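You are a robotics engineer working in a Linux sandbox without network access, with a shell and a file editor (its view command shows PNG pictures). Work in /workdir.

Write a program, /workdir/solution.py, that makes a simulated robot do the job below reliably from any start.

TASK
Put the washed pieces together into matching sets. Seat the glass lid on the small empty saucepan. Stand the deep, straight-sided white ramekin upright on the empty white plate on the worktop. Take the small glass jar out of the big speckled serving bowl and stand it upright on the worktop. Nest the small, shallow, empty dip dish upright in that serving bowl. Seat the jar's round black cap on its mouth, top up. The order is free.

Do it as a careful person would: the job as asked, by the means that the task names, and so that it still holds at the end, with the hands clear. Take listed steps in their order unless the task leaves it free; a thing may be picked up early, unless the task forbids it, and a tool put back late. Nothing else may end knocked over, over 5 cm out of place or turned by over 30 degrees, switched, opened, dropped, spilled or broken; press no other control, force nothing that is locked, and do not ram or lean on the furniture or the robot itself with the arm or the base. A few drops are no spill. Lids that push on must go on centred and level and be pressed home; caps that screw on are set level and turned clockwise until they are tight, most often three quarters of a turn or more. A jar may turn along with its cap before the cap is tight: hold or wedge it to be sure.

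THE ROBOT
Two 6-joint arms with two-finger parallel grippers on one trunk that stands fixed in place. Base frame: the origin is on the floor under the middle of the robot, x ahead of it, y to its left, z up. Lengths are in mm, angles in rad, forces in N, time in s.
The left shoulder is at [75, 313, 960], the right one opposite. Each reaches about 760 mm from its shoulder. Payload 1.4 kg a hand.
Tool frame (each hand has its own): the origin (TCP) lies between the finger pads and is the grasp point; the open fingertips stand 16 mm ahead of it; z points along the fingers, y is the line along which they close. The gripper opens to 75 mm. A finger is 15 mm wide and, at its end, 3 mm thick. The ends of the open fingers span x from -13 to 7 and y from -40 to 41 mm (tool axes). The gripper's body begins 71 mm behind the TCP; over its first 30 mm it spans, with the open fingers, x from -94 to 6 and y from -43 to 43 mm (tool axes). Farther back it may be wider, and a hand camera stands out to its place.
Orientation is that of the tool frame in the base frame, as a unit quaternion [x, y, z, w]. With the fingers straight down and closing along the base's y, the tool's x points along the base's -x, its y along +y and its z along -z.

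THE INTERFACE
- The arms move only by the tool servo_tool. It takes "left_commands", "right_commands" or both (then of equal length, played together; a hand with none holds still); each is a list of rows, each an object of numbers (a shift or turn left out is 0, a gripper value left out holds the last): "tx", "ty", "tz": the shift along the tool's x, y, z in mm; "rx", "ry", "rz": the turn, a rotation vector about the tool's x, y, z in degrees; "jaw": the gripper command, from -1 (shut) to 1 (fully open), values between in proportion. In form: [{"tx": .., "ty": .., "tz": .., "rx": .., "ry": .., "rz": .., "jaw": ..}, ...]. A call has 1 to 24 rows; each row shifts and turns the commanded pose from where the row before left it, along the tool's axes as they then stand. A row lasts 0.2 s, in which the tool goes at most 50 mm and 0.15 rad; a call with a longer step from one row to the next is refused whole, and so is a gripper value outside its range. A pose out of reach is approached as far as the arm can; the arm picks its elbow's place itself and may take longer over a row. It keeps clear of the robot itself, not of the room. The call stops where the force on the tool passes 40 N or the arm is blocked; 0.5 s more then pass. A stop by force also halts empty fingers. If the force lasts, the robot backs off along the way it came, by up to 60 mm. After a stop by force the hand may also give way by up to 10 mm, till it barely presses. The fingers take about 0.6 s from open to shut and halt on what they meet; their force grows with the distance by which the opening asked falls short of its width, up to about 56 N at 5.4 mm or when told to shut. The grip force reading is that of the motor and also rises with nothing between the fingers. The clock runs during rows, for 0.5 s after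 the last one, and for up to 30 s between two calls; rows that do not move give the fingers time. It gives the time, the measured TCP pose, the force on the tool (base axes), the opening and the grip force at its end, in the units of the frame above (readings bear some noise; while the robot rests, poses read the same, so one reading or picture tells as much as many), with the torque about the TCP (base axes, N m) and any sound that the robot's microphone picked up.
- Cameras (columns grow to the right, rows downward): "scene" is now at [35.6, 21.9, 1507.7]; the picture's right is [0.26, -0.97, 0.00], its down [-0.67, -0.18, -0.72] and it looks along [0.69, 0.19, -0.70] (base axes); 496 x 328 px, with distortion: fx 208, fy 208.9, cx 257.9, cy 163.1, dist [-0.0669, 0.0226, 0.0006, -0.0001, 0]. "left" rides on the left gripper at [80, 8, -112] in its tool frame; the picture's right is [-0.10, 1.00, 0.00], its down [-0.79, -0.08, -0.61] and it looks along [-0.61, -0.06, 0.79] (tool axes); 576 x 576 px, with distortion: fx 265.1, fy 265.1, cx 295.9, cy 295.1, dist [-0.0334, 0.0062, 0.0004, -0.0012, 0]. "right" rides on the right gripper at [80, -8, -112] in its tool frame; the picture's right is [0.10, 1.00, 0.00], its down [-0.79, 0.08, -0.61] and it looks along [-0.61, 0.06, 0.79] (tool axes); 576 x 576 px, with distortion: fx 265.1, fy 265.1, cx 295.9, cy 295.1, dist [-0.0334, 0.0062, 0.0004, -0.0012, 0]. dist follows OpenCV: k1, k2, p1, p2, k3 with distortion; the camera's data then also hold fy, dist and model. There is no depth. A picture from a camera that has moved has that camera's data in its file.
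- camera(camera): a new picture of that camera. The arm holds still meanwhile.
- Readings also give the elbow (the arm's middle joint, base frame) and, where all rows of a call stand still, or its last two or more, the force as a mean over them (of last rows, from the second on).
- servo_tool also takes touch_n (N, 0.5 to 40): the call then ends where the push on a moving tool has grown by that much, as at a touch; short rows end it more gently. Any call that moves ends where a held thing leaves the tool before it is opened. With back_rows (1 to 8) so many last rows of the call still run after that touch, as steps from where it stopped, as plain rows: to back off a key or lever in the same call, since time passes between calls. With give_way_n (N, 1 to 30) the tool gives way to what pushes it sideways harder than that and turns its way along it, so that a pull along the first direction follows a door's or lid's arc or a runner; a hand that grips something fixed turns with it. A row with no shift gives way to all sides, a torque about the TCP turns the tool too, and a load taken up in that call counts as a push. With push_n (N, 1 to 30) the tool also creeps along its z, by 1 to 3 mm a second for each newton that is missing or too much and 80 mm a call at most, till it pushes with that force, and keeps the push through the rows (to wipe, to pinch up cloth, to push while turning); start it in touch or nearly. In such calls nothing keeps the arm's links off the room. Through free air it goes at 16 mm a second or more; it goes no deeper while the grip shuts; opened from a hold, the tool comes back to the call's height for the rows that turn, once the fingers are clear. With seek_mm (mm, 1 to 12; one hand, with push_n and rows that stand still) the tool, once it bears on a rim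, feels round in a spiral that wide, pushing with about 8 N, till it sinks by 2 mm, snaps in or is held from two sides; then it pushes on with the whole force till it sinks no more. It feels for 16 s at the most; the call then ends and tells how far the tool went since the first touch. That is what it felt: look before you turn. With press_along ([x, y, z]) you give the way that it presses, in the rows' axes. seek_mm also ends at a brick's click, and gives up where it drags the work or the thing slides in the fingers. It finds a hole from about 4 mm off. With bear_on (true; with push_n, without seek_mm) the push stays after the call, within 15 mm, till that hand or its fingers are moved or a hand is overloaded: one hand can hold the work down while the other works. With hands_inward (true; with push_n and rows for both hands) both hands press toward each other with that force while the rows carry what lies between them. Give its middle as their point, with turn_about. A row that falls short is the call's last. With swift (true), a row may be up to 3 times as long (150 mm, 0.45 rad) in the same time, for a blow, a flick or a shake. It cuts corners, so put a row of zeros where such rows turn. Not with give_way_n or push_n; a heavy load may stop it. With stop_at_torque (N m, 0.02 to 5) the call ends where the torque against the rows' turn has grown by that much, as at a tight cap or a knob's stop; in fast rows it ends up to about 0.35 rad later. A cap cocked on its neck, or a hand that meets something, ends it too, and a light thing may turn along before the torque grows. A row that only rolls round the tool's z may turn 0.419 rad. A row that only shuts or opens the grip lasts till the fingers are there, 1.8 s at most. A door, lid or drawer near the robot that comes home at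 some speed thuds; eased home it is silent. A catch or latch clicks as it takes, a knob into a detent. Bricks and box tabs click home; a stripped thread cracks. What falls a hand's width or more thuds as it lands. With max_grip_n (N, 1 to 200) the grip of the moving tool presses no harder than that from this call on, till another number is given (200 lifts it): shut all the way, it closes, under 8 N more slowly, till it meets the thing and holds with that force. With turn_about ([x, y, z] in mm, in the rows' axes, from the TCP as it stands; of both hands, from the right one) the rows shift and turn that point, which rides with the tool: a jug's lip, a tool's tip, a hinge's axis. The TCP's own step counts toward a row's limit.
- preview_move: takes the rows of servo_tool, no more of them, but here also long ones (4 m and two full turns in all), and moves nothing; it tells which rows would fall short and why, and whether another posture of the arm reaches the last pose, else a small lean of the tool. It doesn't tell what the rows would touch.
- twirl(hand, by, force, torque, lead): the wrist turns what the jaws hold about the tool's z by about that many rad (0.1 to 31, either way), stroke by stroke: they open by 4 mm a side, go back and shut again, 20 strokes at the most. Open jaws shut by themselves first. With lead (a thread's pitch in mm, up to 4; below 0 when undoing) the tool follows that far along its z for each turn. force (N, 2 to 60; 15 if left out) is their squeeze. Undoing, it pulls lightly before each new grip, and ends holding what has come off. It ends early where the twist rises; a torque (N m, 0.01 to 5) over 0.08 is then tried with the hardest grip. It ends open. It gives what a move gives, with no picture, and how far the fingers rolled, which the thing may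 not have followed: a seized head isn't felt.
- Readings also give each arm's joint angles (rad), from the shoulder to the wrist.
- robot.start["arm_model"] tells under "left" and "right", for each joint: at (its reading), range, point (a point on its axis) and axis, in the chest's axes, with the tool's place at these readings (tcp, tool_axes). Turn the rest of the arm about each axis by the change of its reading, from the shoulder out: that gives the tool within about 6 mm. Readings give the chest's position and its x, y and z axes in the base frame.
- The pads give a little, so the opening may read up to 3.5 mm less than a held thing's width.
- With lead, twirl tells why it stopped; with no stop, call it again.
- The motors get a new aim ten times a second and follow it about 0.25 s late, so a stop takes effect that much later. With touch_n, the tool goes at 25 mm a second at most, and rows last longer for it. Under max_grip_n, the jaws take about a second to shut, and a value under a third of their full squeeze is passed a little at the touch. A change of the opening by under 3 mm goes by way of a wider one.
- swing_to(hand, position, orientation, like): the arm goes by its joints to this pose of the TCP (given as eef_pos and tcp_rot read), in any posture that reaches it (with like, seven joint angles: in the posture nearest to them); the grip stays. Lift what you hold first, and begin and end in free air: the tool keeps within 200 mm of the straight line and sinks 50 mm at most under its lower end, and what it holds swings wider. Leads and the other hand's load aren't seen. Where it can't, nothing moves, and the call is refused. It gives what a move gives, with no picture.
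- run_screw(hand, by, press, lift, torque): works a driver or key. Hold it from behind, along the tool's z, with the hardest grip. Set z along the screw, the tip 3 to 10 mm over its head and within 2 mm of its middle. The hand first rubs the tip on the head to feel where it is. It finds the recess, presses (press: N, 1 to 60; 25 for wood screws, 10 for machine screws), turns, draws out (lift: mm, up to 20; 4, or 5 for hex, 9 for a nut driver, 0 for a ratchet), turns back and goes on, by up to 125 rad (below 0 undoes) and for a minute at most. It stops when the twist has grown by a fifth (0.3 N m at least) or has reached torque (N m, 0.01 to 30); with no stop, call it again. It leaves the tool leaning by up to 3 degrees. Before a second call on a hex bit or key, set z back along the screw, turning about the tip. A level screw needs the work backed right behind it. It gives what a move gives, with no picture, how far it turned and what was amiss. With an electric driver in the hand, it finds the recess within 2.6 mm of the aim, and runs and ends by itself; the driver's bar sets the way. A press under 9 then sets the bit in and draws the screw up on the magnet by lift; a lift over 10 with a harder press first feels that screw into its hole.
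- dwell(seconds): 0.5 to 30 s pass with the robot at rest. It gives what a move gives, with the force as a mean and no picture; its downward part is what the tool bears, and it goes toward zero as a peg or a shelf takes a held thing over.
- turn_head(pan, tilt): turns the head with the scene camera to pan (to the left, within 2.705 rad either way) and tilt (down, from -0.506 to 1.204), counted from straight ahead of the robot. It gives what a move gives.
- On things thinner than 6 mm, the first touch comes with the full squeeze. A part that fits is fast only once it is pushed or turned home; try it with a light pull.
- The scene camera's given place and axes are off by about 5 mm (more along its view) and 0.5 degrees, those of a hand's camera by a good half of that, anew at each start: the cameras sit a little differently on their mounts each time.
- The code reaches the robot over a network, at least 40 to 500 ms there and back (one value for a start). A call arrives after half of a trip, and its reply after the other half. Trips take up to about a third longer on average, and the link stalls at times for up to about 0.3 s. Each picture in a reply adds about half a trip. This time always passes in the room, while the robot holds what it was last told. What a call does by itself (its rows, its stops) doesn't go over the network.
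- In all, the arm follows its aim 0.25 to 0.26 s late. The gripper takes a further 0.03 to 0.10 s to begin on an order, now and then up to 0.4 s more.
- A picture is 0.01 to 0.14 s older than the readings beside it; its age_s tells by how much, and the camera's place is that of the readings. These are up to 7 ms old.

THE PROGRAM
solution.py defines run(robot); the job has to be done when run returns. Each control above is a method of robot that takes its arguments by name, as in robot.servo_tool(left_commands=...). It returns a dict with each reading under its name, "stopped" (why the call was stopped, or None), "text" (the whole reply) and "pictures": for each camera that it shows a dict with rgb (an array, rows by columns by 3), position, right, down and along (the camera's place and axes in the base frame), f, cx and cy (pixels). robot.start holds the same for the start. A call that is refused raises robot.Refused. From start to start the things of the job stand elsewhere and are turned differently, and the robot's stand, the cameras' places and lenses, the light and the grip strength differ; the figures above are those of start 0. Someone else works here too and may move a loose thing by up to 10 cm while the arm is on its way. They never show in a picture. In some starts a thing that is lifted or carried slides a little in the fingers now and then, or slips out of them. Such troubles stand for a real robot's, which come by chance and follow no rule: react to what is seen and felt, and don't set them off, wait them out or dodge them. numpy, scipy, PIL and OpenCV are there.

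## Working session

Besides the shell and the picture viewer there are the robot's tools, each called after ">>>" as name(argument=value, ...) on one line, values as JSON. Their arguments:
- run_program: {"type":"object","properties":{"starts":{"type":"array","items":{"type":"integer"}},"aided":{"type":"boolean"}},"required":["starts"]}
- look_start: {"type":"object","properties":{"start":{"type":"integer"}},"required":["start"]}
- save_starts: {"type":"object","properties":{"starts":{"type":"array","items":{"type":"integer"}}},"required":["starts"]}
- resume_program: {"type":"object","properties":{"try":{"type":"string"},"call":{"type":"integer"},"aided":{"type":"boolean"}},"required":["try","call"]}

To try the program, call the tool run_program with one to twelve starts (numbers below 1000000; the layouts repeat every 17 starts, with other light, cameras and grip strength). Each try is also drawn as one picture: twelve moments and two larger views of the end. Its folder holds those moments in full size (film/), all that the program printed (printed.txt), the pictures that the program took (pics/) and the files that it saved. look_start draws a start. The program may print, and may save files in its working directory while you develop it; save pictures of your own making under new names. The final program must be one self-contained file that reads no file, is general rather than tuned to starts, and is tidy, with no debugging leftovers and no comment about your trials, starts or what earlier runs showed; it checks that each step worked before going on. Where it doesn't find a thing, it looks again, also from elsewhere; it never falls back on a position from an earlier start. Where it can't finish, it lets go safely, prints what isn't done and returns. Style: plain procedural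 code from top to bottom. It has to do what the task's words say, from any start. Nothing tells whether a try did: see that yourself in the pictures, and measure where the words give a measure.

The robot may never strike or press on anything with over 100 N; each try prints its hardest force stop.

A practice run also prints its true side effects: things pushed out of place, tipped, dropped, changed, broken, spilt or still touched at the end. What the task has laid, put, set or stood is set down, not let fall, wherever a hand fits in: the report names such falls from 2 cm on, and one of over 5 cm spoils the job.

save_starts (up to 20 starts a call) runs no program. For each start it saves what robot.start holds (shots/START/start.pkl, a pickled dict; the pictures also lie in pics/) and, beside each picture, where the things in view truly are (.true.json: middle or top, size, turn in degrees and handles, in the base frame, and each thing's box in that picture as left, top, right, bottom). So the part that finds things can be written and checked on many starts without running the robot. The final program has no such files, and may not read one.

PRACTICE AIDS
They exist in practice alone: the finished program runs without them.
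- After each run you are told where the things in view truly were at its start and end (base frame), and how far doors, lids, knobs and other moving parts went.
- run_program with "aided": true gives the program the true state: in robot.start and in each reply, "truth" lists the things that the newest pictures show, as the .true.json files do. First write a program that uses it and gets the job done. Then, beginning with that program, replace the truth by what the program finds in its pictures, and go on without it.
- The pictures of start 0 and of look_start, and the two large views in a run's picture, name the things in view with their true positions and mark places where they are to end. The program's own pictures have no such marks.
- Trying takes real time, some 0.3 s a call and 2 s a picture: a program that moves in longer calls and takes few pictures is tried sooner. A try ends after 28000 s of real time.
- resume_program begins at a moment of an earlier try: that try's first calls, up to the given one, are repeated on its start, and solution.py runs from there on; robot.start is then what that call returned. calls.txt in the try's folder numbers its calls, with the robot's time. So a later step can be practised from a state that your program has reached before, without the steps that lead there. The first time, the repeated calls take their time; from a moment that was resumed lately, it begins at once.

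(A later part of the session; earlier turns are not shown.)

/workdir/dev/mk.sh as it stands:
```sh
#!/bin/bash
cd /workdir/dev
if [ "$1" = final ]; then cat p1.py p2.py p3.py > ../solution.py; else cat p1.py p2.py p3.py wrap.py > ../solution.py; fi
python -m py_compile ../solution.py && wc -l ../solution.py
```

```bash
cd /workdir/dev; sed -n 1,360p p3.py
```

```text
# ---------------------------------------------------------------- room for the hand

def along_line(corners, gap=5):
    corners = np.array(corners, float)
    run = np.r_[0, np.cumsum(norm(np.diff(corners, axis=0), axis=1))]
    steps = np.linspace(0, run[-1], int(run[-1] / gap) + 2)
    return np.stack([np.interp(steps, run, column) for column in corners.T], 1)


def hand_balls(hand, opening, load=None, grip=None):
    """Balls (x, y, z, radius, 1 where they may come close to the work) that cover the hand and its load."""
    x, _, z = along_line(PAD).T
    thickness = np.interp(-z, [-8, 15, 53], [2.7, 6.3, 23])
    balls = [np.c_[x, side * (opening / 2 + out * thickness), z, 0 * z, z > -20]
             for side in (-1, 1) for out in (0, 1)]
    camera = (87, 8.7 * SIDE[hand], -121)
    body = [(-94, -43, -71), (6, -43, -71), (6, 43, -71), (6, 43, -101), (6, -43, -101), (6, -43, -71),
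            (6, 43, -71), (-94, 43, -71)]
    for points, radius in ((along_line(body, 8), 0), (along_line([(-15, 0, -122), camera]), 8), ([camera], 19)):
        balls.append(np.c_[points, np.tile((radius, 0), (len(points), 1))])
    if load:
        shape = shapes[load]
        points = np.vstack([ring(r, z, 24) for r, z in zip(shape['r'][1:6], shape['z'][1:6])])
        balls.append(np.c_[carry_points(grip, points), np.tile((0, 1), (len(points), 1))])
    return np.vstack(balls)


def obstacles(*without):
    return {name: inv(thing_pose(name)) for name, thing in things.items()
            if not thing['hand'] and name not in without and thing['on'] not in without}


def clearance(tool, balls, standing, work=()):
    """The least gap from the balls to the standing things and the worktop. The work may be touched."""
    points, radius, free = carry_points(tool, balls[:, :3]), balls[:, 3], 100 * balls[:, 4]
    above, before = points[:, 2] - TOP, worktop.get('front', 0) - 10 - points[:, 0]
    gaps = [np.maximum(above, before) - radius + free * ('worktop' in work)]
    for name, back in standing.items():
        if norm(carry_points(back, tool[:3, 3])[:2]) < shapes[name]['radius'] + 220:
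            gaps.append(distance(shapes[name], carry_points(back, points)) - radius + free * (name in work))
    return np.min(gaps)


# ---------------------------------------------------------------- moving

def joints_for(hand, tool):
    """The joint angles that bring the tool to a true pose, and the span that this needs."""
    joints, span = inverse(hand, tool @ inv(offset((hand, 'tool')) @ offset((hand, 'flex'))))
    return joints - belief['mean'][SLOT[hand, 'joints']], span


def raised(hand, tool, lift, longest=509):
    """A pose lifted, and drawn toward the shoulder as far as the arm's length asks for."""
    tool = frame((0, 0, lift)) @ tool
    for _ in range(4):
        joints, span = joints_for(hand, tool)
        if span < longest + .3:
            break
        tool = frame(1.1 * (longest - span) * np.array([np.cos(joints[0]), np.sin(joints[0]), 0])) @ tool
    return tool


def between(start, end, count):
    """Poses on the straight way from one pose to another, without the first."""
    change = twist(inv(start) @ end)
    return [start @ frame(share * change[:3], share * change[3:]) for share in np.arange(1, count + 1) / count]


def joint_path(hand, poses):
    return [np.clip(joints_for(hand, pose)[0], LOWEST, HIGHEST) for pose in poses]


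def steps_along(hand, aims):
    poses = [forward(hand, aim) for aim in aims]
    return np.array([twist(inv(a) @ b) for a, b in zip(poses, poses[1:])])


def send(robot, hand, aims, pace, opening=None, rest=1, most_twist=None):
    """Plays a list of commanded joint angles in calls that start and end softly. The pace is in mm a row.

    With a limit on the twist about the upright axis, it goes in small bits and ends where that is passed.
    """
    arm = arms[hand]
    aims = np.array([arm['aim'], *np.clip(aims, LOWEST - .06, HIGHEST + .06)])
    steps = steps_along(hand, aims)
    rows_needed = np.max([norm(steps[:, :3], axis=1) / pace, norm(steps[:, 3:], axis=1) / .11,
                          abs(np.diff(aims[:, :4], axis=0)).max(1) * 280 / pace], axis=0)
    run = np.r_[0, np.cumsum(rows_needed + 1e-6)]
    calls = int(np.ceil(run[-1] / (2 if most_twist else 20)))
    eased = np.cumsum(np.convolve(np.ones(int(np.ceil(run[-1] / calls))), np.ones(3)))
    for call in range(calls):
        marks = (call + np.r_[0, eased] / eased[-1]) * run[-1] / calls
        path = np.stack([np.interp(marks, run, column) for column in aims.T], 1)
        rows = [dict(zip(('tx', 'ty', 'tz', 'rx', 'ry', 'rz'), map(float, [*step[:3], *np.degrees(step[3:])])))
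                for step in [*steps_along(hand, path), *np.zeros((rest, 6))]]
        if opening is not None:
            rows[0]['jaw'] = opening / 37.5 - 1
            arm['wide'] = opening or arm['wide']
        try:
            reply = robot.servo_tool(**{hand + '_commands': rows})
        except robot.Refused as refusal:
            raise Setback(f'a move of the {hand} arm was refused: {refusal}', None)
        read(reply)
        arm['aim'] = path[-1]
        if reply['stopped'] or 'out of reach' in reply['text']:
            for halted in arms.values() if reply['stopped'] else [arm]:
                halted.update(aim=halted['joints'].copy(), way=np.zeros(6), sag=np.zeros(6))
            raise Setback(f"the {hand} arm stopped: {reply['stopped'] or 'out of reach'}", None)
        if most_twist and arm['moment'] > most_twist:
            break


def bearing(hand, joints, weight):
    """What has to be commanded beyond the joint angles to bear a weight."""
    heights = [forward(hand, joints + change)[2, 3] for change in 1e-3 * np.eye(6)]
    return weight * GIVE * 1e3 * (heights - forward(hand, joints)[2, 3])


def follow(robot, hand, path, pace=30, opening=None, most_twist=None):
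    """Moves through joint angles. A joint that turns round is first commanded across its friction and play."""
    arm = arms[hand]
    aim, motor, link = arm['aim'], arm['joints'], arm['joints'] + arm['slack']
    aims = []
    for goal in path:
        moving = abs(goal - link) > .0012
        way = np.where(moving, np.sign(goal - link), arm['way'])
        load = bearing(hand, goal, WEIGHTS[held_by(hand)])
        aim = aim + FRICTION * (way - arm['way']) + load - arm['sag']
        aims.append(aim)
        step = moving * (goal + PLAY * way - motor)
        aim, motor, link = aim + step, motor + step, np.where(moving, goal, link)
        arm.update(way=way, sag=load)
        aims.append(aim)
    arm['due'] = motor
    send(robot, hand, aims, pace, opening, most_twist=most_twist)


def go_straight(robot, hand, goal, pace=10):
    change = twist(inv(tool_pose(hand)) @ goal)
    count = 1 + int(max(norm(change[:3]) / 15, norm(change[3:]) / .15))
    follow(robot, hand, joint_path(hand, between(tool_pose(hand), goal, count)), pace)


def miss(hand, goal):
    """How far the tool is from a pose: sideways and in height."""
    error = (tool_pose(hand) - goal)[:3, 3]
    return norm(error[:2]), abs(error[2])


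def settle(robot, hand, goal, sideways, height):
    for _ in range(8):
        if np.all(np.less(miss(hand, goal), (sideways, height))):
            break
        go_straight(robot, hand, goal)


def travel(robot, hand, goal, opening=None):
    """Goes up, across and down to a pose or as near as there is room, no higher than it takes to pass all things."""
    start, load, standing = tool_pose(hand), held_by(hand), obstacles()
    balls = hand_balls(hand, max(arms[hand]['opening'], opening or 0), load, load and inv(start) @ thing_pose(load))
    margin = 18 if arms[hand]['known'] else 40
    for _ in range(10):
        if clearance(goal, balls, standing) < 6:
            goal = raised(hand, goal, 10)
    for height in np.arange(min(start[2, 3], goal[2, 3]), TOP + 290, 12):
        up, down = (joint_path(hand, [raised(hand, pose, lift) for lift in
                                      np.linspace(0, max(height - pose[2, 3], 0), 6)]) for pose in (start, goal))
        across = np.linspace(up[-1], down[-1], 16)
        gaps = [clearance(tool_pose(hand, joints=joints), balls, standing) for joints in across]
        if min(gaps) >= margin:
            break
    if height > start[2, 3] + 3:
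        follow(robot, hand, up[1:], 16)
    follow(robot, hand, across[1:], 24 if load else 36, opening)
    if height > goal[2, 3] + 3:
        follow(robot, hand, down[-2::-1], 16)


def park_pose(hand):
    return tool_frame((230, 560 * SIDE[hand], 1080), 55 * SIDE[hand], 25)


def is_parked(hand):
    return max(miss(hand, park_pose(hand))) < 40


def park(robot, hand):
    if not is_parked(hand):
        travel(robot, hand, park_pose(hand), None if held_by(hand) else 75)


def leave_start(robot, hand):
    """Brings a hand from wherever it starts up and out of the head's view."""
    start = tool_pose(hand)
    poses = between(start, frame((-20, 0, max(980 - start[2, 3], 0))) @ start, 4)
    poses += between(poses[-1], park_pose(hand), 10)
    follow(robot, hand, joint_path(hand, poses), 36, 75)


# ---------------------------------------------------------------- choosing grasps and places

def holds(name):
    """The ways to hold a piece, as (cost, pose of the tool in the piece's axes)."""
    radius, height, depth, _, _, tilts, lean = PINCHES[name]
    found = []
    for tilt in tilts:
        tilted = tool_frame((0, 0, 0), 0, tilt)
        pinch = np.array([-2., 0, 4])
        if depth:
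            x, _, z = carry_points(tilted, along_line(PAD, 1)).T
            under = x[z < z.min() + depth + min(depth, 6) * bool(radius)]
            pinch = carry_points(inv(tilted), np.array([(under.min() + under.max()) / 2, 0, z.min() + depth]))
        for side in (-1, 1) if radius else (0,):
            hold = tool_frame((0, side * radius, height), 0, tilt, -side * lean) @ frame(-pinch)
            found.append((((tilt - 25) / 20) ** 2, hold))
    return found


def pose_cost(hand, tool, balls, standing, work):
    """What speaks against working at a pose: a stretched arm, a bent wrist, little room there and above."""
    joints, span = joints_for(hand, frame((0, 0, 12)) @ tool)
    if span > 510 or np.any(joints < LOWEST + .02) or np.any(joints > HIGHEST - .02):
        return np.inf
    gap = min(clearance(raised(hand, tool, lift), balls, standing, work) for lift in (0, 25, 60))
    if gap < 3:
        return np.inf
    return (max(span - 485, 0) / 10) ** 2 + (max(22 - gap, 0) / 6) ** 2 + 1.5 * (joints[4] ** 2 + joints[5] ** 2)


def best_pose(hand, hold, spots, balls, standing, work, now=None):
    """The cheapest (cost, tool pose, spot) for a hold over all headings and spots, keeping near a present pose."""
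    best = (np.inf, None, None)
    facing = np.arctan2(-hold[0, 1], hold[1, 1])
    for penalty, spot in spots:
        x, y = (spot - shoulder(hand))[:2]
        headings = np.arctan2(y, x) + np.radians([0, -15, 15, -30, 30, -45, 45, -65, 65])
        present = None if now is None else np.arctan2(-now[0, 1], now[1, 1])
        for heading in headings if now is None else [present, *headings]:
            tool = frame(spot, (0, 0, heading - facing)) @ hold
            cost = penalty + (3 if now is not None and heading != present else 0)
            if cost < best[0]:
                best = min(best, (cost + pose_cost(hand, tool, balls, standing, work), tool, spot), key=lambda b: b[0])
    return best


def slanted_pose(hand, name, hold, spots, seat, slants, now=None):
    """The cheapest (cost, tool pose) that stands a held piece on one of the spots, upright or a little slanted."""
    balls, standing = hand_balls(hand, PINCHES[name][3], name, inv(hold)), obstacles(name)
    facing = frame(turn=(0, 0, np.arctan2(-hold[0, 1], hold[1, 1])))
    best = (np.inf, None)
    for slant in slants:
        for turn in carry_points(facing, ring(slant, 0, 4 if slant else 1)):
            if 100 * slant < best[0]:
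                leant = frame((0, 0, slant * shapes[name]['r'][1]), turn) @ hold
                cost, tool, _ = best_pose(hand, leant, spots, balls, standing, (seat, 'worktop'), now)
                best = min(best, (cost + 100 * slant, tool), key=lambda option: option[0])
    return best


def screwing_holds(holder):
    """In the jar's axes, how one hand holds it from the front, and in the cap's, the other's clockwise stroke."""
    facing = -30 * SIDE[holder]
    headings = facing + 82 * SIDE[holder] + STROKE * np.linspace(.5, -.5, 9)
    return (tool_frame((0, 0, 27), facing, 85) @ frame((0, 0, -4)),
            [tool_frame((0, 0, 9.5), heading, 37) @ frame((2, 0, -8)) for heading in headings])


def screwing_cost(holder, place):
    """What speaks against screwing the cap on with the jar at a place."""
    hold, stroke = screwing_holds(holder)
    standing, turner, mouth = obstacles('jar', 'cap'), OTHER[holder], frame(place + (0, 0, SEATS['cap'][1]))
    return (pose_cost(holder, frame(place) @ hold, hand_balls(holder, 75), standing, ('worktop',))
            + max(pose_cost(turner, mouth @ end, hand_balls(turner, 75), standing, ()) for end in stroke[::8]))


def crowding(name, places):
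    """What speaks against standing a piece at places that are near other things."""
    gap = np.min([norm((places - place_of(other))[:, :2], axis=1) - shapes[other]['radius'] - shapes[name]['radius']
                  for other in obstacles(name)], axis=0)
    return np.where(gap > 15, (np.maximum(90 - gap, 0) / 20) ** 2, np.inf)


def stretch(hand, places):
    return (np.maximum(norm((places - shoulder(hand))[..., :2], axis=-1) - 450, 0) / 50) ** 2


def cheapest(costs, places):
    return [(costs[i] - costs.min(), places[i]) for i in np.argsort(costs)[:4] if costs[i] < np.inf]


def goal_spots(name):
    """Where a piece is to end, as (cost, place), and what it will rest on."""
    if name == 'jar':
        places = grid([worktop['front'] + 60], np.arange(-240, 241, 15), TOP)[0]
        costs = crowding(name, places) + [min(screwing_cost(hand, place) for hand in SIDE) for place in places]
        for other in {'jar', 'cap'} & set(things):
            costs += np.min([stretch(hand, places) + stretch(hand, place_of(other)) for hand in SIDE], axis=0)
        return cheapest(costs, places), 'worktop'
    seat, height, _ = SEATS[name]
    middle = place_of(seat) + (0, 0, height)
    shifts = ring(12, 0, 6) if name in ('ramekin', 'dish') else []
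    return [(0, middle)] + [(4, middle + shift) for shift in shifts], seat


def choose_grasp(name, favourite=None):
    """The hand and the hold that serve best both where the piece stands and where it is to go."""
    spots, seat = goal_spots(name)
    best = (np.inf, None, None)
    for slant in SLANTS[name]:
        for hand in SIDE:
            balls = hand_balls(hand, PINCHES[name][3])
            for cost, hold in holds(name):
                cost += 2 * (favourite not in (None, hand))
                if cost < best[0]:
                    cost += slanted_pose(hand, name, hold, spots, seat, [slant])[0]
                if cost < best[0]:
                    more, tool, _ = best_pose(hand, hold, [(0, place_of(name))], balls, obstacles(), (name, 'worktop'))
                    best = min(best, (cost + more, hand, tool), key=lambda option: option[0])
        if best[1]:
            return best[1], frame(-place_of(name)) @ best[2]
    raise Setback(f'no hand can bring the {name} to its place', name)


# ---------------------------------------------------------------- picking up and setting down

def top_of(name):
    """The height of a standing thing with what is on it."""
    return max(place_of(one)[2] + shapes[one]['height'] for one in things if name in (one, things[one]['on']))


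def headroom(name, tool):
    """How far the tool has to rise for the fingers to clear a standing piece."""
    return top_of(name) - carry_points(tool, PAD)[:, 2].min() + 10


def view_pose(hand, name, like):
    """A pose above a piece from which the hand's camera sees all of it, turned about as a given pose is."""
    top = place_of(name)
    top[2] = max(top_of(one) for one in (name, things[name]['on']) if one in things) + 45
    heading, tilt = np.degrees([np.arctan2(-like[0, 1], like[1, 1]), np.arccos(-like[2, 2])])
    return raised(hand, tool_frame(top, heading, min(tilt, 45)) @ frame((0, 0, -45)), 0)


def inspect(robot, hand, name, like):
    """Looks at a standing piece from close by."""
    travel(robot, hand, view_pose(hand, name, like), 75)
    if look(robot, hand, name).get(name, (0, 0))[1] < 20:
        raise Setback(f'the {name} does not show', name)
    things[name]['checked'] = True


def set_fingers(robot, hand, opening):
    send(robot, hand, [arms[hand]['aim']], 10, opening, 2)


def release(robot, hand):
    """Takes all push and pull off the arm, then opens the fingers as wide as they came."""
    send(robot, hand, [arms[hand]['joints']], 6)
```

```bash
cd /workdir/dev; sed -n 361,700p p3.py; cat wrap.py; cat lg.sh
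```

```text
    arms[hand].update(way=np.zeros(6), sag=np.zeros(6))
    set_fingers(robot, hand, arms[hand]['wide'])


def rise(robot, hand, lift):
    start = tool_pose(hand)
    follow(robot, hand, joint_path(hand, [raised(hand, start, part) for part in np.linspace(5, lift, 6)]), 10)


def is_gripped(hand, name):
    least, most = PINCHES[name][4]
    return least < arms[hand]['opening'] < most


def straddle(robot, hand, name, grasp, opening):
    """Brings the open fingers down around a piece by sight."""
    def goal(lift=0):
        return raised(hand, frame(place_of(name)) @ grasp, lift, 511)

    above = headroom(name, goal())
    travel(robot, hand, goal(above + 12), opening)
    go_straight(robot, hand, goal(above))
    look(robot, hand, name)
    settle(robot, hand, goal(above), 2, 4)
    go_straight(robot, hand, goal())
    look(robot, hand, name)
    settle(robot, hand, goal(), 2, 2.5)


def pinch(robot, hand, name):
    set_fingers(robot, hand, 0)
    if not is_gripped(hand, name):
        raise Setback(f'the fingers did not close on the {name}', None)


def find_grasp(robot, name):
    """Looks at a piece from close by with the hand that suits it best. Gives that hand and its grasp."""
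    hand = None
    for _ in range(3):
        chosen, grasp = choose_grasp(name, hand)
        if chosen == hand:
            return hand, grasp
        if hand:
            park(robot, hand)
        hand = chosen
        loosen(.6 * SHIFT, name)
        inspect(robot, hand, name, grasp)
    raise Setback(f'no hand suits the {name}', None)


def lean_down(robot, hand, below, steps):
    """Leans on lightly, step by step, until something bears the hand below a given height."""
    arm = arms[hand]
    for _ in range(steps):
        height = tool_pose(hand)[2, 3]
        follow(robot, hand, [arm['joints'] + arm['slack'] + bearing(hand, arm['joints'], -1.2)], 4)
        if height - 2.5 < tool_pose(hand)[2, 3] < below:
            break


def pick_up(robot, hand, name, grasp):
    """Takes a piece and lifts it a little. A piece that slips meanwhile is put back."""
    radius, height, _, opening, *_ = PINCHES[name]
    straddle(robot, hand, name, grasp, opening)
    before, seat = thing_pose(name), things[name]['on']
    pinch(robot, hand, name)
    start, width = tool_pose(hand), arms[hand]['opening']
    grip = inv(start) @ before
    beside = carry_points(grip, np.array([0, 0, height]))[1]
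    grip[1, 3] += np.sign(beside) * radius - beside
    for rider in [one for one in things if things[one]['on'] == name]:
        del things[rider]
    things[name].update(hand=hand, grip=grip, on=None, at=before[:3, 3])
    forget(name, spread=[2, 1, 2, .06, .04, .04] if radius else [1.5, 1, 1.5, .015, .02, .015])
    try:
        go_straight(robot, hand, raised(hand, start, 35, 511))
        if arms[hand]['opening'] < max(width - 4, EMPTY):
            raise Setback(f'the {name} slipped', None)
        look(robot, hand, name)
    except Setback:
        if arms[hand]['opening'] > EMPTY:
            go_straight(robot, hand, raised(hand, start, 20, 511), 4)
            lean_down(robot, hand, np.inf, 6)
        release(robot, hand)
        set_standing(name, before[:3, 3], seat)
        raise


def level_pose(hand, name, spots, seat, now=None):
    """The tool pose that stands the held piece on one of the spots, as upright as reach and room allow."""
    pose = thing_pose(name)
    hold = frame(turn=np.cross(pose[:3, 2], (0, 0, 1))) @ frame(-pose[:3, 3]) @ tool_pose(hand)
    tool = slanted_pose(hand, name, hold, spots, seat, SLANTS[name], now)[1]
    if tool is None:
        raise Setback(f'the {name} cannot be brought to the {seat} as it is held', None)
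    return tool


def lower(robot, hand, goal):
    go_straight(robot, hand, goal, 4)
    lean_down(robot, hand, goal[2, 3] + 3, 4)


def rest_height(name, seat):
    return TOP if seat == 'worktop' else place_of(seat)[2] + SEATS[name][1]


def let_go(robot, hand, name, seat):
    """Opens the fingers and draws the hand up and away from a piece that has been set down."""
    place = place_of(name)
    release(robot, hand)
    place[2] = rest_height(name, seat)
    set_standing(name, place, None if seat == 'worktop' else seat, [3, 3, 3, .1, .1, .002])
    worktop['seated'] = worktop['seated'] - {name} if seat == 'worktop' else worktop['seated'] | {name}
    rise(robot, hand, headroom(name, tool_pose(hand)) + 10)


def set_down(robot, hand, name):
    """Carries the held piece over its seat, aligns it by sight, lowers it until it sits, and lets go."""
    spots, seat = goal_spots(name)
    both = (name,) if seat == 'worktop' else (name, seat)
    within, hover = ALIGNING[name]

    def goal(now):
        return level_pose(hand, name, spots if seat == 'worktop' else goal_spots(name)[0], seat, now)

    wall = 0 if seat == 'worktop' else top_of(seat) - rest_height(name, seat)
    final = goal(None)
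    loosen(.5 * SHIFT, *both[1:])
    for back in (0,) if seat == 'worktop' else (60, 0):  # a seat's near side shows only from farther back
        travel(robot, hand, raised(hand, frame(final[:3, 2] * (-back, -back, 0)) @ final, max(45, wall + 20)))
        look(robot, hand, *both)
        final = goal(tool_pose(hand))
    travel(robot, hand, raised(hand, final, 45))
    for _ in range(4):
        for _ in range(4):
            over = raised(hand, goal(tool_pose(hand)), hover, 511)
            go_straight(robot, hand, over)
            settle(robot, hand, over, .8 * within, hover / 3)
            look(robot, hand, *both)
            final = goal(tool_pose(hand))
            if miss(hand, final)[0] < within:
                break
        lower(robot, hand, final)
        look(robot, hand, name)
        if (tool_pose(hand) - goal(tool_pose(hand)))[2, 3] < LIMITS[name][1]:
            break
        rise(robot, hand, 10)
    let_go(robot, hand, name, seat)
    inspect(robot, hand, name, tool_pose(hand))


def put_aside(robot, hand, name):
    """Sets a held piece down on the worktop: where it came from, or else on the nearest clear part."""
    radius, spots = shapes[name]['radius'], [(0, things[name]['at'])]
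    if things[name]['at'][2] > TOP + 3:
        places = grid(worktop['front'] + radius + np.arange(25, 71, 15),
                      worktop['right'] + np.arange(radius + 30, 690 - radius, 15), TOP).reshape(-1, 3)
        far = norm(places - place_of(name), axis=1) / 200
        spots = cheapest(np.minimum(crowding(name, places), 1000) + stretch(hand, places) + far, places)
    try:
        goal = level_pose(hand, name, spots, 'worktop')
    except Setback:
        goal = frame(spots[0][1] - place_of(name)) @ tool_pose(hand)
    travel(robot, hand, raised(hand, goal, 45))
    lower(robot, hand, goal)
    let_go(robot, hand, name, 'worktop')


# ---------------------------------------------------------------- screwing the cap on

def turn_cap(robot, hand, push):
    """Turns the pinched cap clockwise with a light push, by one stroke or until it resists. Tells how far."""
    start, middle = tool_pose(hand), place_of('cap')
    poses = [frame(middle, (0, 0, -turn)) @ frame(-middle) @ start for turn in np.radians(np.linspace(0, STROKE, 9))]
    path = [joints + bearing(hand, joints, -push) for joints in joint_path(hand, poses)]
    follow(robot, hand, path, 10, most_twist=TIGHT)
    return np.degrees(norm(twist(inv(start) @ tool_pose(hand))[3:]))


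def tighten(robot):
    """Holds the jar with one hand and turns its cap with the other, stroke by stroke, until that resists."""
    holder = min(SIDE, key=lambda hand: screwing_cost(hand, place_of('jar')))
    turner, (hold, stroke) = OTHER[holder], screwing_holds(holder)
    loosen(.5 * SHIFT, 'jar', 'cap')
    inspect(robot, holder, 'cap', hold)
    straddle(robot, holder, 'jar', hold, 75)
    pinch(robot, holder, 'jar')
    loosen(.3 * SHIFT, 'jar', 'cap')
    apart = stroke[0] if holder == 'left' else stroke[-1]
    inspect(robot, turner, 'cap', apart)
    straddle(robot, turner, 'cap', apart, 75)
    turned = stalls = 0
    for count in range(11):
        go_straight(robot, turner, frame(place_of('cap')) @ stroke[0])
        settle(robot, turner, frame(place_of('cap')) @ stroke[0], 2, 2.5)
        pinch(robot, turner, 'cap')
        angle = turn_cap(robot, turner, 2 if count < 5 else 6)
        turned, stalls = (turned + angle, 0) if angle > STROKE / 2 else (turned, stalls + 1)
        worktop['tight'] = stalls >= (1 if turned > THREAD else 3)  # a grip that caught the jar stalls too
        release(robot, turner)
        loosen(.4 * SHIFT, 'jar', 'cap')
        loosen([0, 0, 1, .01, .01, 0], 'cap')
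        if worktop['tight']:
            break
        go_straight(robot, turner, frame(place_of('cap')) @ apart)
        look(robot, turner, 'cap')
    rise(robot, turner, headroom('cap', tool_pose(turner)) + 30)
    park(robot, turner)
    release(robot, holder)
    rise(robot, holder, headroom('jar', tool_pose(holder)) + 10)
    inspect(robot, holder, 'cap', tool_pose(holder))


# ---------------------------------------------------------------- the job

def search(robot):
    """Finds all things: with the head, then with the head turned, then with the hands' cameras."""
    pan, tilt = robot.start['head pan, tilt']
    survey(robot, 'scene')
    for turn, nod in ((-.4, .15), (.15, .25), (0, 0)):
        if len(things) < len(PROFILES):
            robot.turn_head(pan=pan + turn, tilt=min(tilt + nod, 1.2))
            survey(robot, 'scene')
    if 'front' not in worktop:
        return
    places = [(worktop['front'] + 60, worktop['right'] + y, TOP) for y in (140, 340, 540)]
    for place in places + [place_of(name) for name in ('bowl', 'plate') if name in things]:
        hand = min(SIDE, key=lambda hand: norm(place - shoulder(hand)))
        if len(things) < len(PROFILES) and not held_by(hand):
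            x, y, _ = place - shoulder(hand)
            over = raised(hand, tool_frame(place, np.degrees(np.arctan2(y, x)), 30), 165)
            travel(robot, hand, over, 75)
            look(robot, hand)
            survey(robot, hand)
            park(robot, hand)
    if len(things) < len(PROFILES) and worktop['doubted']:
        worktop['doubted'].clear()
        survey(robot, 'scene')


def is_done(step):
    """Whether a piece has been seen from close by to sit as it should; or whether the cap is tight."""
    if step == 'screwing':
        return worktop['tight'] and is_done('cap')
    if step not in things or things[step]['hand'] or not things[step]['checked']:
        return False
    pose, on = thing_pose(step), things[step]['on']
    aside, proud, tilt = LIMITS[step]
    if pose[2, 2] < np.cos(tilt):
        return False
    if step == 'jar':
        return on is None and (worktop['tight'] or min(screwing_cost(hand, pose[:3, 3]) for hand in SIDE) < np.inf)
    return (on == SEATS[step][0] and on in things and norm((pose[:3, 3] - place_of(on))[:2]) < aside
            and pose[2, 3] - rest_height(step, on) < proud)


def is_due(step):
    """Whether a step is still to be taken, and can be now."""
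    if worktop['tight'] and step in ('jar', 'cap', 'screwing'):
        return False
    if step == 'screwing':
        return is_done('cap') and is_done('jar')
    if step not in things or is_done(step):
        return False
    if step == 'dish' and 'jar' in things and things['jar']['on'] or step == 'cap' and not is_done('jar'):
        return False
    return step == 'jar' or SEATS[step][0] in things


def move(robot, name):
    """Brings a piece to its place, unless a close look shows that it is there."""
    hand, grasp = find_grasp(robot, name)
    if not is_done(name):
        pick_up(robot, hand, name, grasp)
        set_down(robot, hand, name)


def free_hand(robot, hand):
    """Sets down what a hand still holds, opens it and lifts it above all things."""
    read(robot.dwell(seconds=.5))
    name = held_by(hand)
    if name and arms[hand]['opening'] > EMPTY:
        put_aside(robot, hand, name)
    elif name:
        del things[name]
    release(robot, hand)
    rise(robot, hand, max(TOP + 140 - tool_pose(hand)[2, 3], 10))


def recover(robot):
    """Brings both hands back to their parking places, empty; the upper one goes first."""
    for hand in sorted(SIDE, key=lambda hand: -tool_pose(hand)[2, 3]):
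        for _ in range(3):
            try:
                if held_by(hand) or not is_parked(hand):
                    free_hand(robot, hand)
                    park(robot, hand)
            except Setback as setback:
                print(f'Setback on the way back: {setback.args[0]}.')


def run(robot):
    begin(robot.start)
    tries = dict.fromkeys(('lid', 'ramekin', 'jar', 'dish', 'cap', 'screwing'), 0)
    for turn in range(5 * len(tries)):
        try:
            for hand in SIDE:
                (park if turn else leave_start)(robot, hand)
            search(robot)
            step = next((step for step in tries if tries[step] < 4 and is_due(step)), None)
            if step is None:
                break
            tries[step] += 1
            if step == 'screwing':
                tighten(robot)
            else:
                move(robot, step)
        except Setback as setback:
            why, missed = setback.args
            print(f'Setback: {why}.')
            recover(robot)
            lose(missed)
    recover(robot)
    undone = [step for step in tries if not is_done(step)]
    print('Not done: ' + ', '.join(undone) + '.' if undone else 'All pieces are in place and the cap is tight.')


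# ---- development wrapper
import copy as _copy, pickle as _pickle, traceback as _tb, sys as _sys
_run, _look, _fit, _take, _send = run, look, fit, take_view, send
_LOG, _TXT, _TRUE = [], [], {}
_NAMES = {'small saucepan lid': 'lid', 'small saucepan': 'pan', 'ramekin': 'ramekin', 'side plate': 'plate',
          'green pesto jar': 'jar', 'dip dish': 'dish', 'serving bowl': 'bowl', 'lid': 'cap'}
def _v(a, n=1): return '[' + ' '.join(f'{x:.{n}f}' for x in a) + ']'
def _where():
    f = _sys._getframe(2); out = []
    while f and f.f_code.co_name != 'run':
        if not f.f_code.co_name.startswith(('_', '<')): out.append(f.f_code.co_name)
        f = f.f_back
    return '/'.join(out[::-1])
class _Proxy:
    def __init__(s, r): s.r = r; s.start = r.start; s.n = 0; s.last = r.start
    def __getattr__(s, k):
        f = getattr(s.r, k)
        if not callable(f) or isinstance(f, type): return f
        def call(**kw):
            rep = f(**kw); s.n += 1
            if 'left_eef_pos' in rep: s.last = rep
            for t in rep.get('truth', []):
                if t['name'] in _NAMES:
                    c = np.array(t['centre'], float); a = np.radians(t['yaw'])
                    if t['name'] == 'small saucepan': c[:2] -= 83 * np.array([np.cos(a), np.sin(a)])
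                    _TRUE[_NAMES[t['name']]] = (c, t.get('tilt'), s.n, t['yaw'])
            extra = [l for l in rep['text'].split('\n') if any(w in l for w in ('sound', 'heard', 'reach', 'stopp', 'left the', 'slip', 'torque', 'ended'))]
            if extra or rep['stopped']: _TXT.append(f"  !! call {s.n} {rep['stopped']} {extra}")
            _LOG.append(dict(call=k, n=s.n, kw=kw, rep={a: b for a, b in rep.items() if a != 'pictures'}))
            return rep
        return call
def take_view(robot, camera):
    v = _take(robot, camera)
    _LOG[-1].update(picture=dict(v['picture'], rgb=cv2.imencode('.png', v['picture']['rgb'])[1]), camera=camera, where=_where())
    return v
_adopt, _scene = adopt, survey
def _entry(): return [l for l in _LOG if 'picture' in l][-1]
_WANTED = [()]
def fit(view, loose=None):
    e = _entry(); wanted = _WANTED[0]
    if 'state' not in e or 'survey' in e['where']: e.update(state=_copy.deepcopy((belief, arms, things, worktop)), wanted=wanted, true=dict(_TRUE), c0=camera_pose(view), fits=[])
    r = _fit(view, loose); e['result'] = _copy.deepcopy(r); e['fits'].append(r['score']); e['view'] = view
    return r
def adopt(result):
    if _LOG and 'picture' in _LOG[-1] and 'fingers' not in result['support']: _LOG[-1]['result'] = _copy.deepcopy(result)
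    _adopt(result)
def _report():
    e = _entry()
    if 'view' not in e: return
    view, r, wanted = e.pop('view'), e['result'], e['wanted']
    d = twist(inv(e['c0']) @ camera_pose(view, r['mean']))
    line = f"L{e['n']} {view['camera'][:2]} {e['where']} d{norm(d[:3]):.0f}/{np.degrees(norm(d[3:])):.1f} " + ' '.join(f"{k[:3]}{'*' * (k in wanted)} {a:.2f}/{b:.0f}" for k, (a, b) in r['support'].items() if k in wanted or not wanted or a < .45)
    if len(e['fits']) > 1: line += ' gain ' + _v(np.array(e['fits'][1:]) - e['fits'][0], 0) + (' MOVED' if r['score'] != e['fits'][0] else '')
    for k in (wanted or things):
        p = thing_pose(k, r['mean'])
        line += ('\n      ' if not wanted else ' | ') + f"{k} {_v(p[:3, 3])} t{np.degrees(np.arccos(min(p[2, 2], 1))):.1f}"
        if k in _TRUE: line += f" err{_v(carry_points(p, np.array([0, 0, shapes[k]['height'] / 2])) - _TRUE[k][0])} tt{_TRUE[k][1]}" + ('' if _TRUE[k][2] == e['n'] else ' old')
    if 'tighten' in e['where'] and 'cap' in _TRUE: line += f" yaw {_TRUE['cap'][3]} {_TRUE['jar'][3]} z{_TRUE['cap'][0][2]}"
    _TXT.append(line)
def look(robot, hand, *wanted):
    _WANTED[0] = wanted
    try: return _look(robot, hand, *wanted)
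    finally: _report(); _WANTED[0] = ()
def survey(robot, camera):
    try: return _scene(robot, camera)
    finally: _report()
_print = print
def print(*a): _TXT.append('  >> ' + ' '.join(map(str, a))); _print(*a)
def send(robot, hand, *a, **k):
    try: _send(robot, hand, *a, **k)
    finally:
        a = arms[hand]; t = tool_pose(hand); d = (t - tool_pose(hand, joints=a.get('due', a['joints']) + a['slack']))[:3, 3]; r = robot.last
        _TXT.append(f"m{robot.n} t{r['time']:.0f} {hand[0]} {_where()} {_v(t[:3, 3], 0)} short{_v(d)} F{_v(r[hand + '_wrist_force'], 0)} o{a['opening']:.1f}/{r[hand + '_grip_force']:.0f}" + (f" M{a['moment']:.2f}" if 'tighten' in _where() else ''))
def run(robot):
    try: _run(_Proxy(robot))
    except BaseException:
        _TXT.append(_tb.format_exc()); print(_tb.format_exc()[-600:])
    finally:
        for e in _LOG: e.pop('view', None)
        open('dev.txt', 'w').write('\n'.join(_TXT) + '\n'); _pickle.dump(_LOG, open('log.pkl', 'wb'))
#!/bin/bash
# lg.sh run first last : the log between two call numbers, compact
awk -v a=${2:-0} -v b=${3:-9999} '/^[mL][0-9]/{n=substr($1,2)+0; sc=($2=="sc")} n>=a&&n<=b&&!(sc&&/^ +[a-z]+ \[/)' /workdir/runs/$1/dev.txt | sed -e 's#/follow##; s#go_straight#go#; s#/look##; s#^      #  #' | cut -c1-190
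```

```bash
cd /workdir/dev; ./mk.sh; awk 'length>120{print FILENAME": "FNR}' p1.py p2.py p3.py
```

```text
1509 ../solution.py
```

>>> run_program(starts=[27,24,26,28,29,30], aided=true)

```text
start 27: the program ran to its end; ended at 622 s after 283 calls; force stops 0; side effects: none; picture: runs/023_start27/film.png
truly, at the start (base frame, mm): small saucepan lid middle [471.0, 47.0, 929.0], turned 2.0 degrees; small saucepan middle [730.0, 111.0, 949.0], turned 90.0 degrees; ramekin middle [479.0, -251.0, 923.0], turned -98.0 degrees; side plate middle [680.0, -205.0, 910.0], turned -90.0 degrees; green pesto jar middle [680.0, -425.0, 950.0], turned -90.0 degrees; right worktop top [820.0, -185.0, 900.0], turned -90.0 degrees; dip dish middle [446.0, -481.0, 915.0], turned 179.0 degrees; serving bowl middle [680.0, -425.0, 942.0], turned -90.0 degrees; lid middle [500.0, -160.0, 906.0], turned -90.0 degrees; inset hob front knob middle [565.0, 238.0, 920.0], turned to 0.0 degrees (shut 0.0, open 240.0); top utensil chest drawer middle [642.0, -200.0, 779.0], slid to 0.0 (shut 0.0, open 475.0); inset hob rear knob middle [670.0, 238.0, 920.0], turned to 0.0 degrees (shut 0.0, open 240.0); right pan cupboard door middle [444.0, 338.0, 510.0], turned to 0.0 degrees (shut 0.0, open 108.0); second utensil chest drawer middle [642.0, -200.0, 635.0], slid to 0.0 (shut 0.0, open 475.0)
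truly, at the end (base frame, mm): small saucepan lid middle [728.0, 29.0, 1016.0], turned -4.0 degrees; small saucepan middle [730.0, 111.0, 949.0], turned 90.0 degrees; ramekin middle [682.0, -207.0, 929.0], turned -89.0 degrees; side plate middle [680.0, -205.0, 910.0], turned -90.0 degrees; green pesto jar middle [455.0, -38.0, 943.0], turned -47.0 degrees; right worktop top [820.0, -185.0, 900.0], turned -90.0 degrees; dip dish middle [680.0, -424.0, 922.0], turned -136.0 degrees; serving bowl middle [680.0, -425.0, 942.0], turned -90.0 degrees; lid middle [455.0, -38.0, 985.0], turned -150.0 degrees
truly, parts that move: inset hob front knob turns from 0 (shut) to 240 (open) degrees: 0 at the start, 0 to 0 on the way, 0 at the end; top utensil chest drawer slides from 0 (shut) to 475 (open) mm: 0 at the start, 0 to 0 on the way, 0 at the end; inset hob rear knob turns from 0 (shut) to 240 (open) degrees: 0 at the start, 0 to 0 on the way, 0 at the end; right pan cupboard door turns from 0 (shut) to 108 (open) degrees: 0 at the start, 0 to 0 on the way, 0 at the end; second utensil chest drawer slides from 0 (shut) to 475 (open) mm: 0 at the start, 0 to 0 on the way, 0 at the end; table hob rear knob turns from 0 (shut) to 240 (open) degrees: 0 at the start, 0 to 0 on the way, 0 at the end
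All pieces are in place and the cap is tight.

start 24: the program ran to its end; ended at 651 s after 310 calls; force stops 0; side effects: none; picture: runs/023_start24/film.png
truly, at the start (base frame, mm): small saucepan lid middle [452.0, 242.0, 929.0], turned 5.0 degrees; small saucepan middle [675.0, 275.0, 949.0], turned 90.0 degrees; ramekin middle [463.0, -64.0, 923.0], turned -82.0 degrees; side plate middle [630.0, -5.0, 910.0], turned -90.0 degrees; green pesto jar middle [630.0, -225.0, 950.0], turned -90.0 degrees; right worktop top [770.0, 15.0, 900.0], turned -90.0 degrees; dip dish middle [418.0, -219.0, 915.0], turned -38.0 degrees; serving bowl middle [630.0, -225.0, 942.0], turned -90.0 degrees; lid middle [450.0, 40.0, 906.0], turned -90.0 degrees; inset hob front knob middle [515.0, 438.0, 920.0], turned to 0.0 degrees (shut 0.0, open 240.0); inset hob rear knob middle [620.0, 438.0, 920.0], turned to 0.0 degrees (shut 0.0, open 240.0); top utensil chest drawer middle [592.0, 0.0, 779.0], slid to 0.0 (shut 0.0, open 475.0)
truly, at the end (base frame, mm): small saucepan lid middle [676.0, 191.0, 1015.0], turned 4.0 degrees; small saucepan middle [675.0, 275.0, 949.0], turned 90.0 degrees; ramekin middle [629.0, -5.0, 929.0], turned -60.0 degrees; side plate middle [630.0, -5.0, 910.0], turned -90.0 degrees; green pesto jar middle [407.0, -86.0, 943.0], turned -74.0 degrees; right worktop top [770.0, 15.0, 900.0], turned -90.0 degrees; dip dish middle [632.0, -214.0, 922.0], turned -73.0 degrees; serving bowl middle [630.0, -225.0, 942.0], turned -90.0 degrees; lid middle [407.0, -86.0, 983.0], turned -19.0 degrees; inset hob front knob middle [515.0, 438.0, 920.0], turned to 0.0 degrees (shut 0.0, open 240.0); inset hob rear knob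 middle [620.0, 438.0, 920.0], turned to 0.0 degrees (shut 0.0, open 240.0)
truly, parts that move: inset hob front knob turns from 0 (shut) to 240 (open) degrees: 0 at the start, 0 to 0 on the way, 0 at the end; inset hob rear knob turns from 0 (shut) to 240 (open) degrees: 0 at the start, 0 to 0 on the way, 0 at the end; top utensil chest drawer slides from 0 (shut) to 475 (open) mm: 0 at the start, 0 to 0 on the way, 0 at the end; second utensil chest drawer slides from 0 (shut) to 475 (open) mm: 0 at the start, 0 to 0 on the way, 0 at the end
All pieces are in place and the cap is tight.

start 26: the program ran to its end; ended at 735 s after 345 calls; force stops 0; side effects: none; picture: runs/023_start26/film.png
truly, at the start (base frame, mm): small saucepan lid middle [420.0, 200.0, 929.0], turned -90.0 degrees; small saucepan middle [625.0, 275.0, 949.0], turned 90.0 degrees; ramekin middle [415.0, -53.0, 923.0], turned 5.0 degrees; side plate middle [580.0, -5.0, 910.0], turned -90.0 degrees; green pesto jar middle [580.0, -225.0, 950.0], turned -90.0 degrees; right worktop top [720.0, 15.0, 900.0], turned -90.0 degrees; dip dish middle [370.0, -217.0, 915.0], turned 12.0 degrees; serving bowl middle [580.0, -225.0, 942.0], turned -90.0 degrees; lid middle [400.0, 40.0, 906.0], turned -90.0 degrees; hob isolator switch middle [550.0, -381.0, 720.0], turned to 90.0 degrees (shut 0.0, open 90.0); inset hob front knob middle [465.0, 438.0, 920.0], turned to 0.0 degrees (shut 0.0, open 240.0); inset hob rear knob middle [570.0, 438.0, 920.0], turned to 0.0 degrees (shut 0.0, open 240.0); top utensil chest drawer middle [542.0, 0.0, 779.0], slid to 0.0 (shut 0.0, open 475.0)
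truly, at the end (base frame, mm): small saucepan lid middle [624.0, 191.0, 1016.0], turned -86.0 degrees; small saucepan middle [625.0, 275.0, 949.0], turned 90.0 degrees; ramekin middle [581.0, -4.0, 929.0], turned 18.0 degrees; side plate middle [580.0, -5.0, 910.0], turned -90.0 degrees; green pesto jar middle [355.0, -117.0, 943.0], turned -63.0 degrees; right worktop top [720.0, 15.0, 900.0], turned -90.0 degrees; dip dish middle [581.0, -221.0, 922.0], turned 5.0 degrees; serving bowl middle [580.0, -225.0, 942.0], turned -90.0 degrees; lid middle [355.0, -117.0, 983.0], turned -15.0 degrees; inset hob front knob middle [465.0, 438.0, 920.0], turned to 0.0 degrees (shut 0.0, open 240.0); inset hob rear knob middle [570.0, 438.0, 920.0], turned to 0.0 degrees (shut 0.0, open 240.0); striped tea towel middle [542.0, 799.0, 915.0], its own corners [[744.0, 760.0, 913.0], [774.0, 735.0, 913.0], [468.0, 710.0, 913.0], [422.0, 696.0, 915.0]], 38% lying open
truly, parts that move: hob isolator switch turns from 0 (shut) to 90 (open) degrees: 90 at the start, 90 to 90 on the way, 90 at the end; inset hob front knob turns from 0 (shut) to 240 (open) degrees: 0 at the start, 0 to 0 on the way, 0 at the end; inset hob rear knob turns from 0 (shut) to 240 (open) degrees: 0 at the start, 0 to 0 on the way, 0 at the end; top utensil chest drawer slides from 0 (shut) to 475 (open) mm: 0 at the start, 0 to 0 on the way, 0 at the end; second utensil chest drawer slides from 0 (shut) to 475 (open) mm: 0 at the start, 0 to 0 on the way, 0 at the end
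All pieces are in place and the cap is tight.

start 28: the program ran to its end; ended at 721 s after 336 calls; force stops 0; side effects: none; picture: runs/023_start28/film.png
truly, at the start (base frame, mm): small saucepan lid middle [443.0, 160.0, 929.0], turned 96.0 degrees; small saucepan middle [675.0, 225.0, 949.0], turned 90.0 degrees; ramekin middle [411.0, -100.0, 923.0], turned -87.0 degrees; side plate middle [630.0, -55.0, 910.0], turned -90.0 degrees; green pesto jar middle [630.0, -275.0, 950.0], turned -90.0 degrees; right worktop top [770.0, -35.0, 900.0], turned -90.0 degrees; dip dish middle [390.0, -261.0, 915.0], turned 6.0 degrees; serving bowl middle [630.0, -275.0, 942.0], turned -90.0 degrees; lid middle [450.0, -10.0, 906.0], turned -90.0 degrees; inset hob front knob middle [515.0, 388.0, 920.0], turned to 0.0 degrees (shut 0.0, open 240.0); inset hob rear knob middle [620.0, 388.0, 920.0], turned to 0.0 degrees (shut 0.0, open 240.0); hob isolator switch middle [600.0, -431.0, 720.0], turned to 90.0 degrees (shut 0.0, open 90.0); right pan cupboard door middle [394.0, 488.0, 510.0], turned to 0.0 degrees (shut 0.0, open 108.0)
truly, at the end (base frame, mm): small saucepan lid middle [676.0, 142.0, 1015.0], turned 86.0 degrees; small saucepan middle [675.0, 225.0, 949.0], turned 90.0 degrees; ramekin middle [635.0, -53.0, 929.0], turned -74.0 degrees; side plate middle [630.0, -55.0, 910.0], turned -90.0 degrees; green pesto jar middle [403.0, -136.0, 943.0], turned -75.0 degrees; right worktop top [770.0, -35.0, 900.0], turned -90.0 degrees; dip dish middle [638.0, -286.0, 922.0], turned 33.0 degrees; serving bowl middle [630.0, -275.0, 942.0], turned -90.0 degrees; lid middle [403.0, -136.0, 983.0], turned -18.0 degrees; inset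 hob front knob middle [515.0, 388.0, 920.0], turned to 0.0 degrees (shut 0.0, open 240.0); striped tea towel middle [592.0, 749.0, 915.0], its own corners [[794.0, 710.0, 913.0], [824.0, 685.0, 913.0], [518.0, 660.0, 913.0], [472.0, 646.0, 915.0]], 38% lying open
truly, parts that move: inset hob front knob turns from 0 (shut) to 240 (open) degrees: 0 at the start, 0 to 0 on the way, 0 at the end; inset hob rear knob turns from 0 (shut) to 240 (open) degrees: 0 at the start, 0 to 0 on the way, 0 at the end; hob isolator switch turns from 0 (shut) to 90 (open) degrees: 90 at the start, 90 to 90 on the way, 90 at the end; right pan cupboard door turns from 0 (shut) to 108 (open) degrees: 0 at the start, 0 to 0 on the way, 0 at the end; top utensil chest drawer slides from 0 (shut) to 475 (open) mm: 0 at the start, 0 to 0 on the way, 0 at the end; second utensil chest drawer slides from 0 (shut) to 475 (open) mm: 0 at the start, 0 to 0 on the way, 0 at the end
All pieces are in place and the cap is tight.

start 29: the program ran to its end; ended at 667 s after 336 calls; force stops 0; side effects: none; picture: runs/023_start29/film.png
truly, at the start (base frame, mm): small saucepan lid middle [445.0, 197.0, 929.0], turned 85.0 degrees; small saucepan middle [675.0, 225.0, 949.0], turned 90.0 degrees; ramekin middle [413.0, -111.0, 923.0], turned -7.0 degrees; side plate middle [630.0, -55.0, 910.0], turned -90.0 degrees; green pesto jar middle [630.0, -275.0, 950.0], turned -90.0 degrees; right worktop top [770.0, -35.0, 900.0], turned -90.0 degrees; dip dish middle [404.0, -259.0, 915.0], turned 94.0 degrees; serving bowl middle [630.0, -275.0, 942.0], turned -90.0 degrees; lid middle [450.0, -10.0, 906.0], turned -90.0 degrees; inset hob front knob middle [515.0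, 388.0, 920.0], turned to 0.0 degrees (shut 0.0, open 240.0); inset hob rear knob middle [620.0, 388.0, 920.0], turned to 0.0 degrees (shut 0.0, open 240.0); hob isolator switch middle [600.0, -431.0, 720.0], turned to 90.0 degrees (shut 0.0, open 90.0); right pan cupboard door middle [394.0, 488.0, 510.0], turned to 0.0 degrees (shut 0.0, open 108.0)
truly, at the end (base frame, mm): small saucepan lid middle [674.0, 142.0, 1016.0], turned 85.0 degrees; small saucepan middle [675.0, 225.0, 949.0], turned 90.0 degrees; ramekin middle [633.0, -54.0, 929.0], turned 10.0 degrees; side plate middle [630.0, -55.0, 910.0], turned -90.0 degrees; green pesto jar middle [408.0, -128.0, 943.0], turned -71.0 degrees; right worktop top [770.0, -35.0, 900.0], turned -90.0 degrees; dip dish middle [635.0, -285.0, 922.0], turned 124.0 degrees; serving bowl middle [630.0, -275.0, 942.0], turned -90.0 degrees; lid middle [408.0, -128.0, 983.0], turned -15.0 degrees; inset hob front knob middle [515.0, 388.0, 920.0], turned to 0.0 degrees (shut 0.0, open 240.0); striped tea towel middle [592.0, 749.0, 915.0], its own corners [[794.0, 710.0, 913.0], [824.0, 685.0, 913.0], [518.0, 660.0, 913.0], [472.0, 646.0, 915.0]], 38% lying open
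truly, parts that move: inset hob front knob turns from 0 (shut) to 240 (open) degrees: 0 at the start, 0 to 0 on the way, 0 at the end; inset hob rear knob turns from 0 (shut) to 240 (open) degrees: 0 at the start, 0 to 0 on the way, 0 at the end; hob isolator switch turns from 0 (shut) to 90 (open) degrees: 90 at the start, 90 to 90 on the way, 90 at the end; right pan cupboard door turns from 0 (shut) to 108 (open) degrees: 0 at the start, 0 to 0 on the way, 0 at the end; top utensil chest drawer slides from 0 (shut) to 475 (open) mm: 0 at the start, 0 to 0 on the way, 0 at the end; second utensil chest drawer slides from 0 (shut) to 475 (open) mm: 0 at the start, 0 to 0 on the way, 0 at the end
All pieces are in place and the cap is tight.

start 30: the program ran to its end; ended at 671 s after 328 calls; force stops 0; side effects: none; picture: runs/023_start30/film.png
truly, at the start (base frame, mm): small saucepan lid middle [449.0, 213.0, 929.0], turned 79.0 degrees; small saucepan middle [675.0, 275.0, 949.0], turned 90.0 degrees; ramekin middle [423.0, -81.0, 923.0], turned -35.0 degrees; side plate middle [630.0, -5.0, 910.0], turned -90.0 degrees; green pesto jar middle [630.0, -225.0, 950.0], turned -90.0 degrees; right worktop top [770.0, 15.0, 900.0], turned -90.0 degrees; dip dish middle [424.0, -294.0, 915.0], turned -44.0 degrees; serving bowl middle [630.0, -225.0, 942.0], turned -90.0 degrees; lid middle [450.0, 40.0, 906.0], turned -90.0 degrees; inset hob front knob middle [515.0, 438.0, 920.0], turned to 0.0 degrees (shut 0.0, open 240.0); inset hob rear knob middle [620.0, 438.0, 920.0], turned to 0.0 degrees (shut 0.0, open 240.0); top utensil chest drawer middle [592.0, 0.0, 779.0], slid to 0.0 (shut 0.0, open 475.0)
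truly, at the end (base frame, mm): small saucepan lid middle [674.0, 190.0, 1016.0], turned 83.0 degrees; small saucepan middle [675.0, 275.0, 949.0], turned 90.0 degrees; ramekin middle [633.0, -2.0, 929.0], turned -47.0 degrees; side plate middle [630.0, -5.0, 910.0], turned -90.0 degrees; green pesto jar middle [404.0, -111.0, 943.0], turned -76.0 degrees; right worktop top [770.0, 15.0, 900.0], turned -90.0 degrees; dip dish middle [634.0, -221.0, 922.0], turned -5.0 degrees; serving bowl middle [630.0, -225.0, 942.0], turned -90.0 degrees; lid middle [404.0, -111.0, 983.0], turned -18.0 degrees; inset hob front knob middle [515.0, 438.0, 920.0], turned to 0.0 degrees (shut 0.0, open 240.0); inset hob rear knob middle [620.0, 438.0, 920.0], turned to 0.0 degrees (shut 0.0, open 240.0)
truly, parts that move: inset hob front knob turns from 0 (shut) to 240 (open) degrees: 0 at the start, 0 to 0 on the way, 0 at the end; inset hob rear knob turns from 0 (shut) to 240 (open) degrees: 0 at the start, 0 to 0 on the way, 0 at the end; top utensil chest drawer slides from 0 (shut) to 475 (open) mm: 0 at the start, 0 to 0 on the way, 0 at the end; second utensil chest drawer slides from 0 (shut) to 475 (open) mm: 0 at the start, 0 to 0 on the way, 0 at the end
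Setback: the left arm stopped: stopped in row 1 (left hand): the held thing left the tool; the commanded pose is now the measured one.
All pieces are in place and the cap is tight.
```

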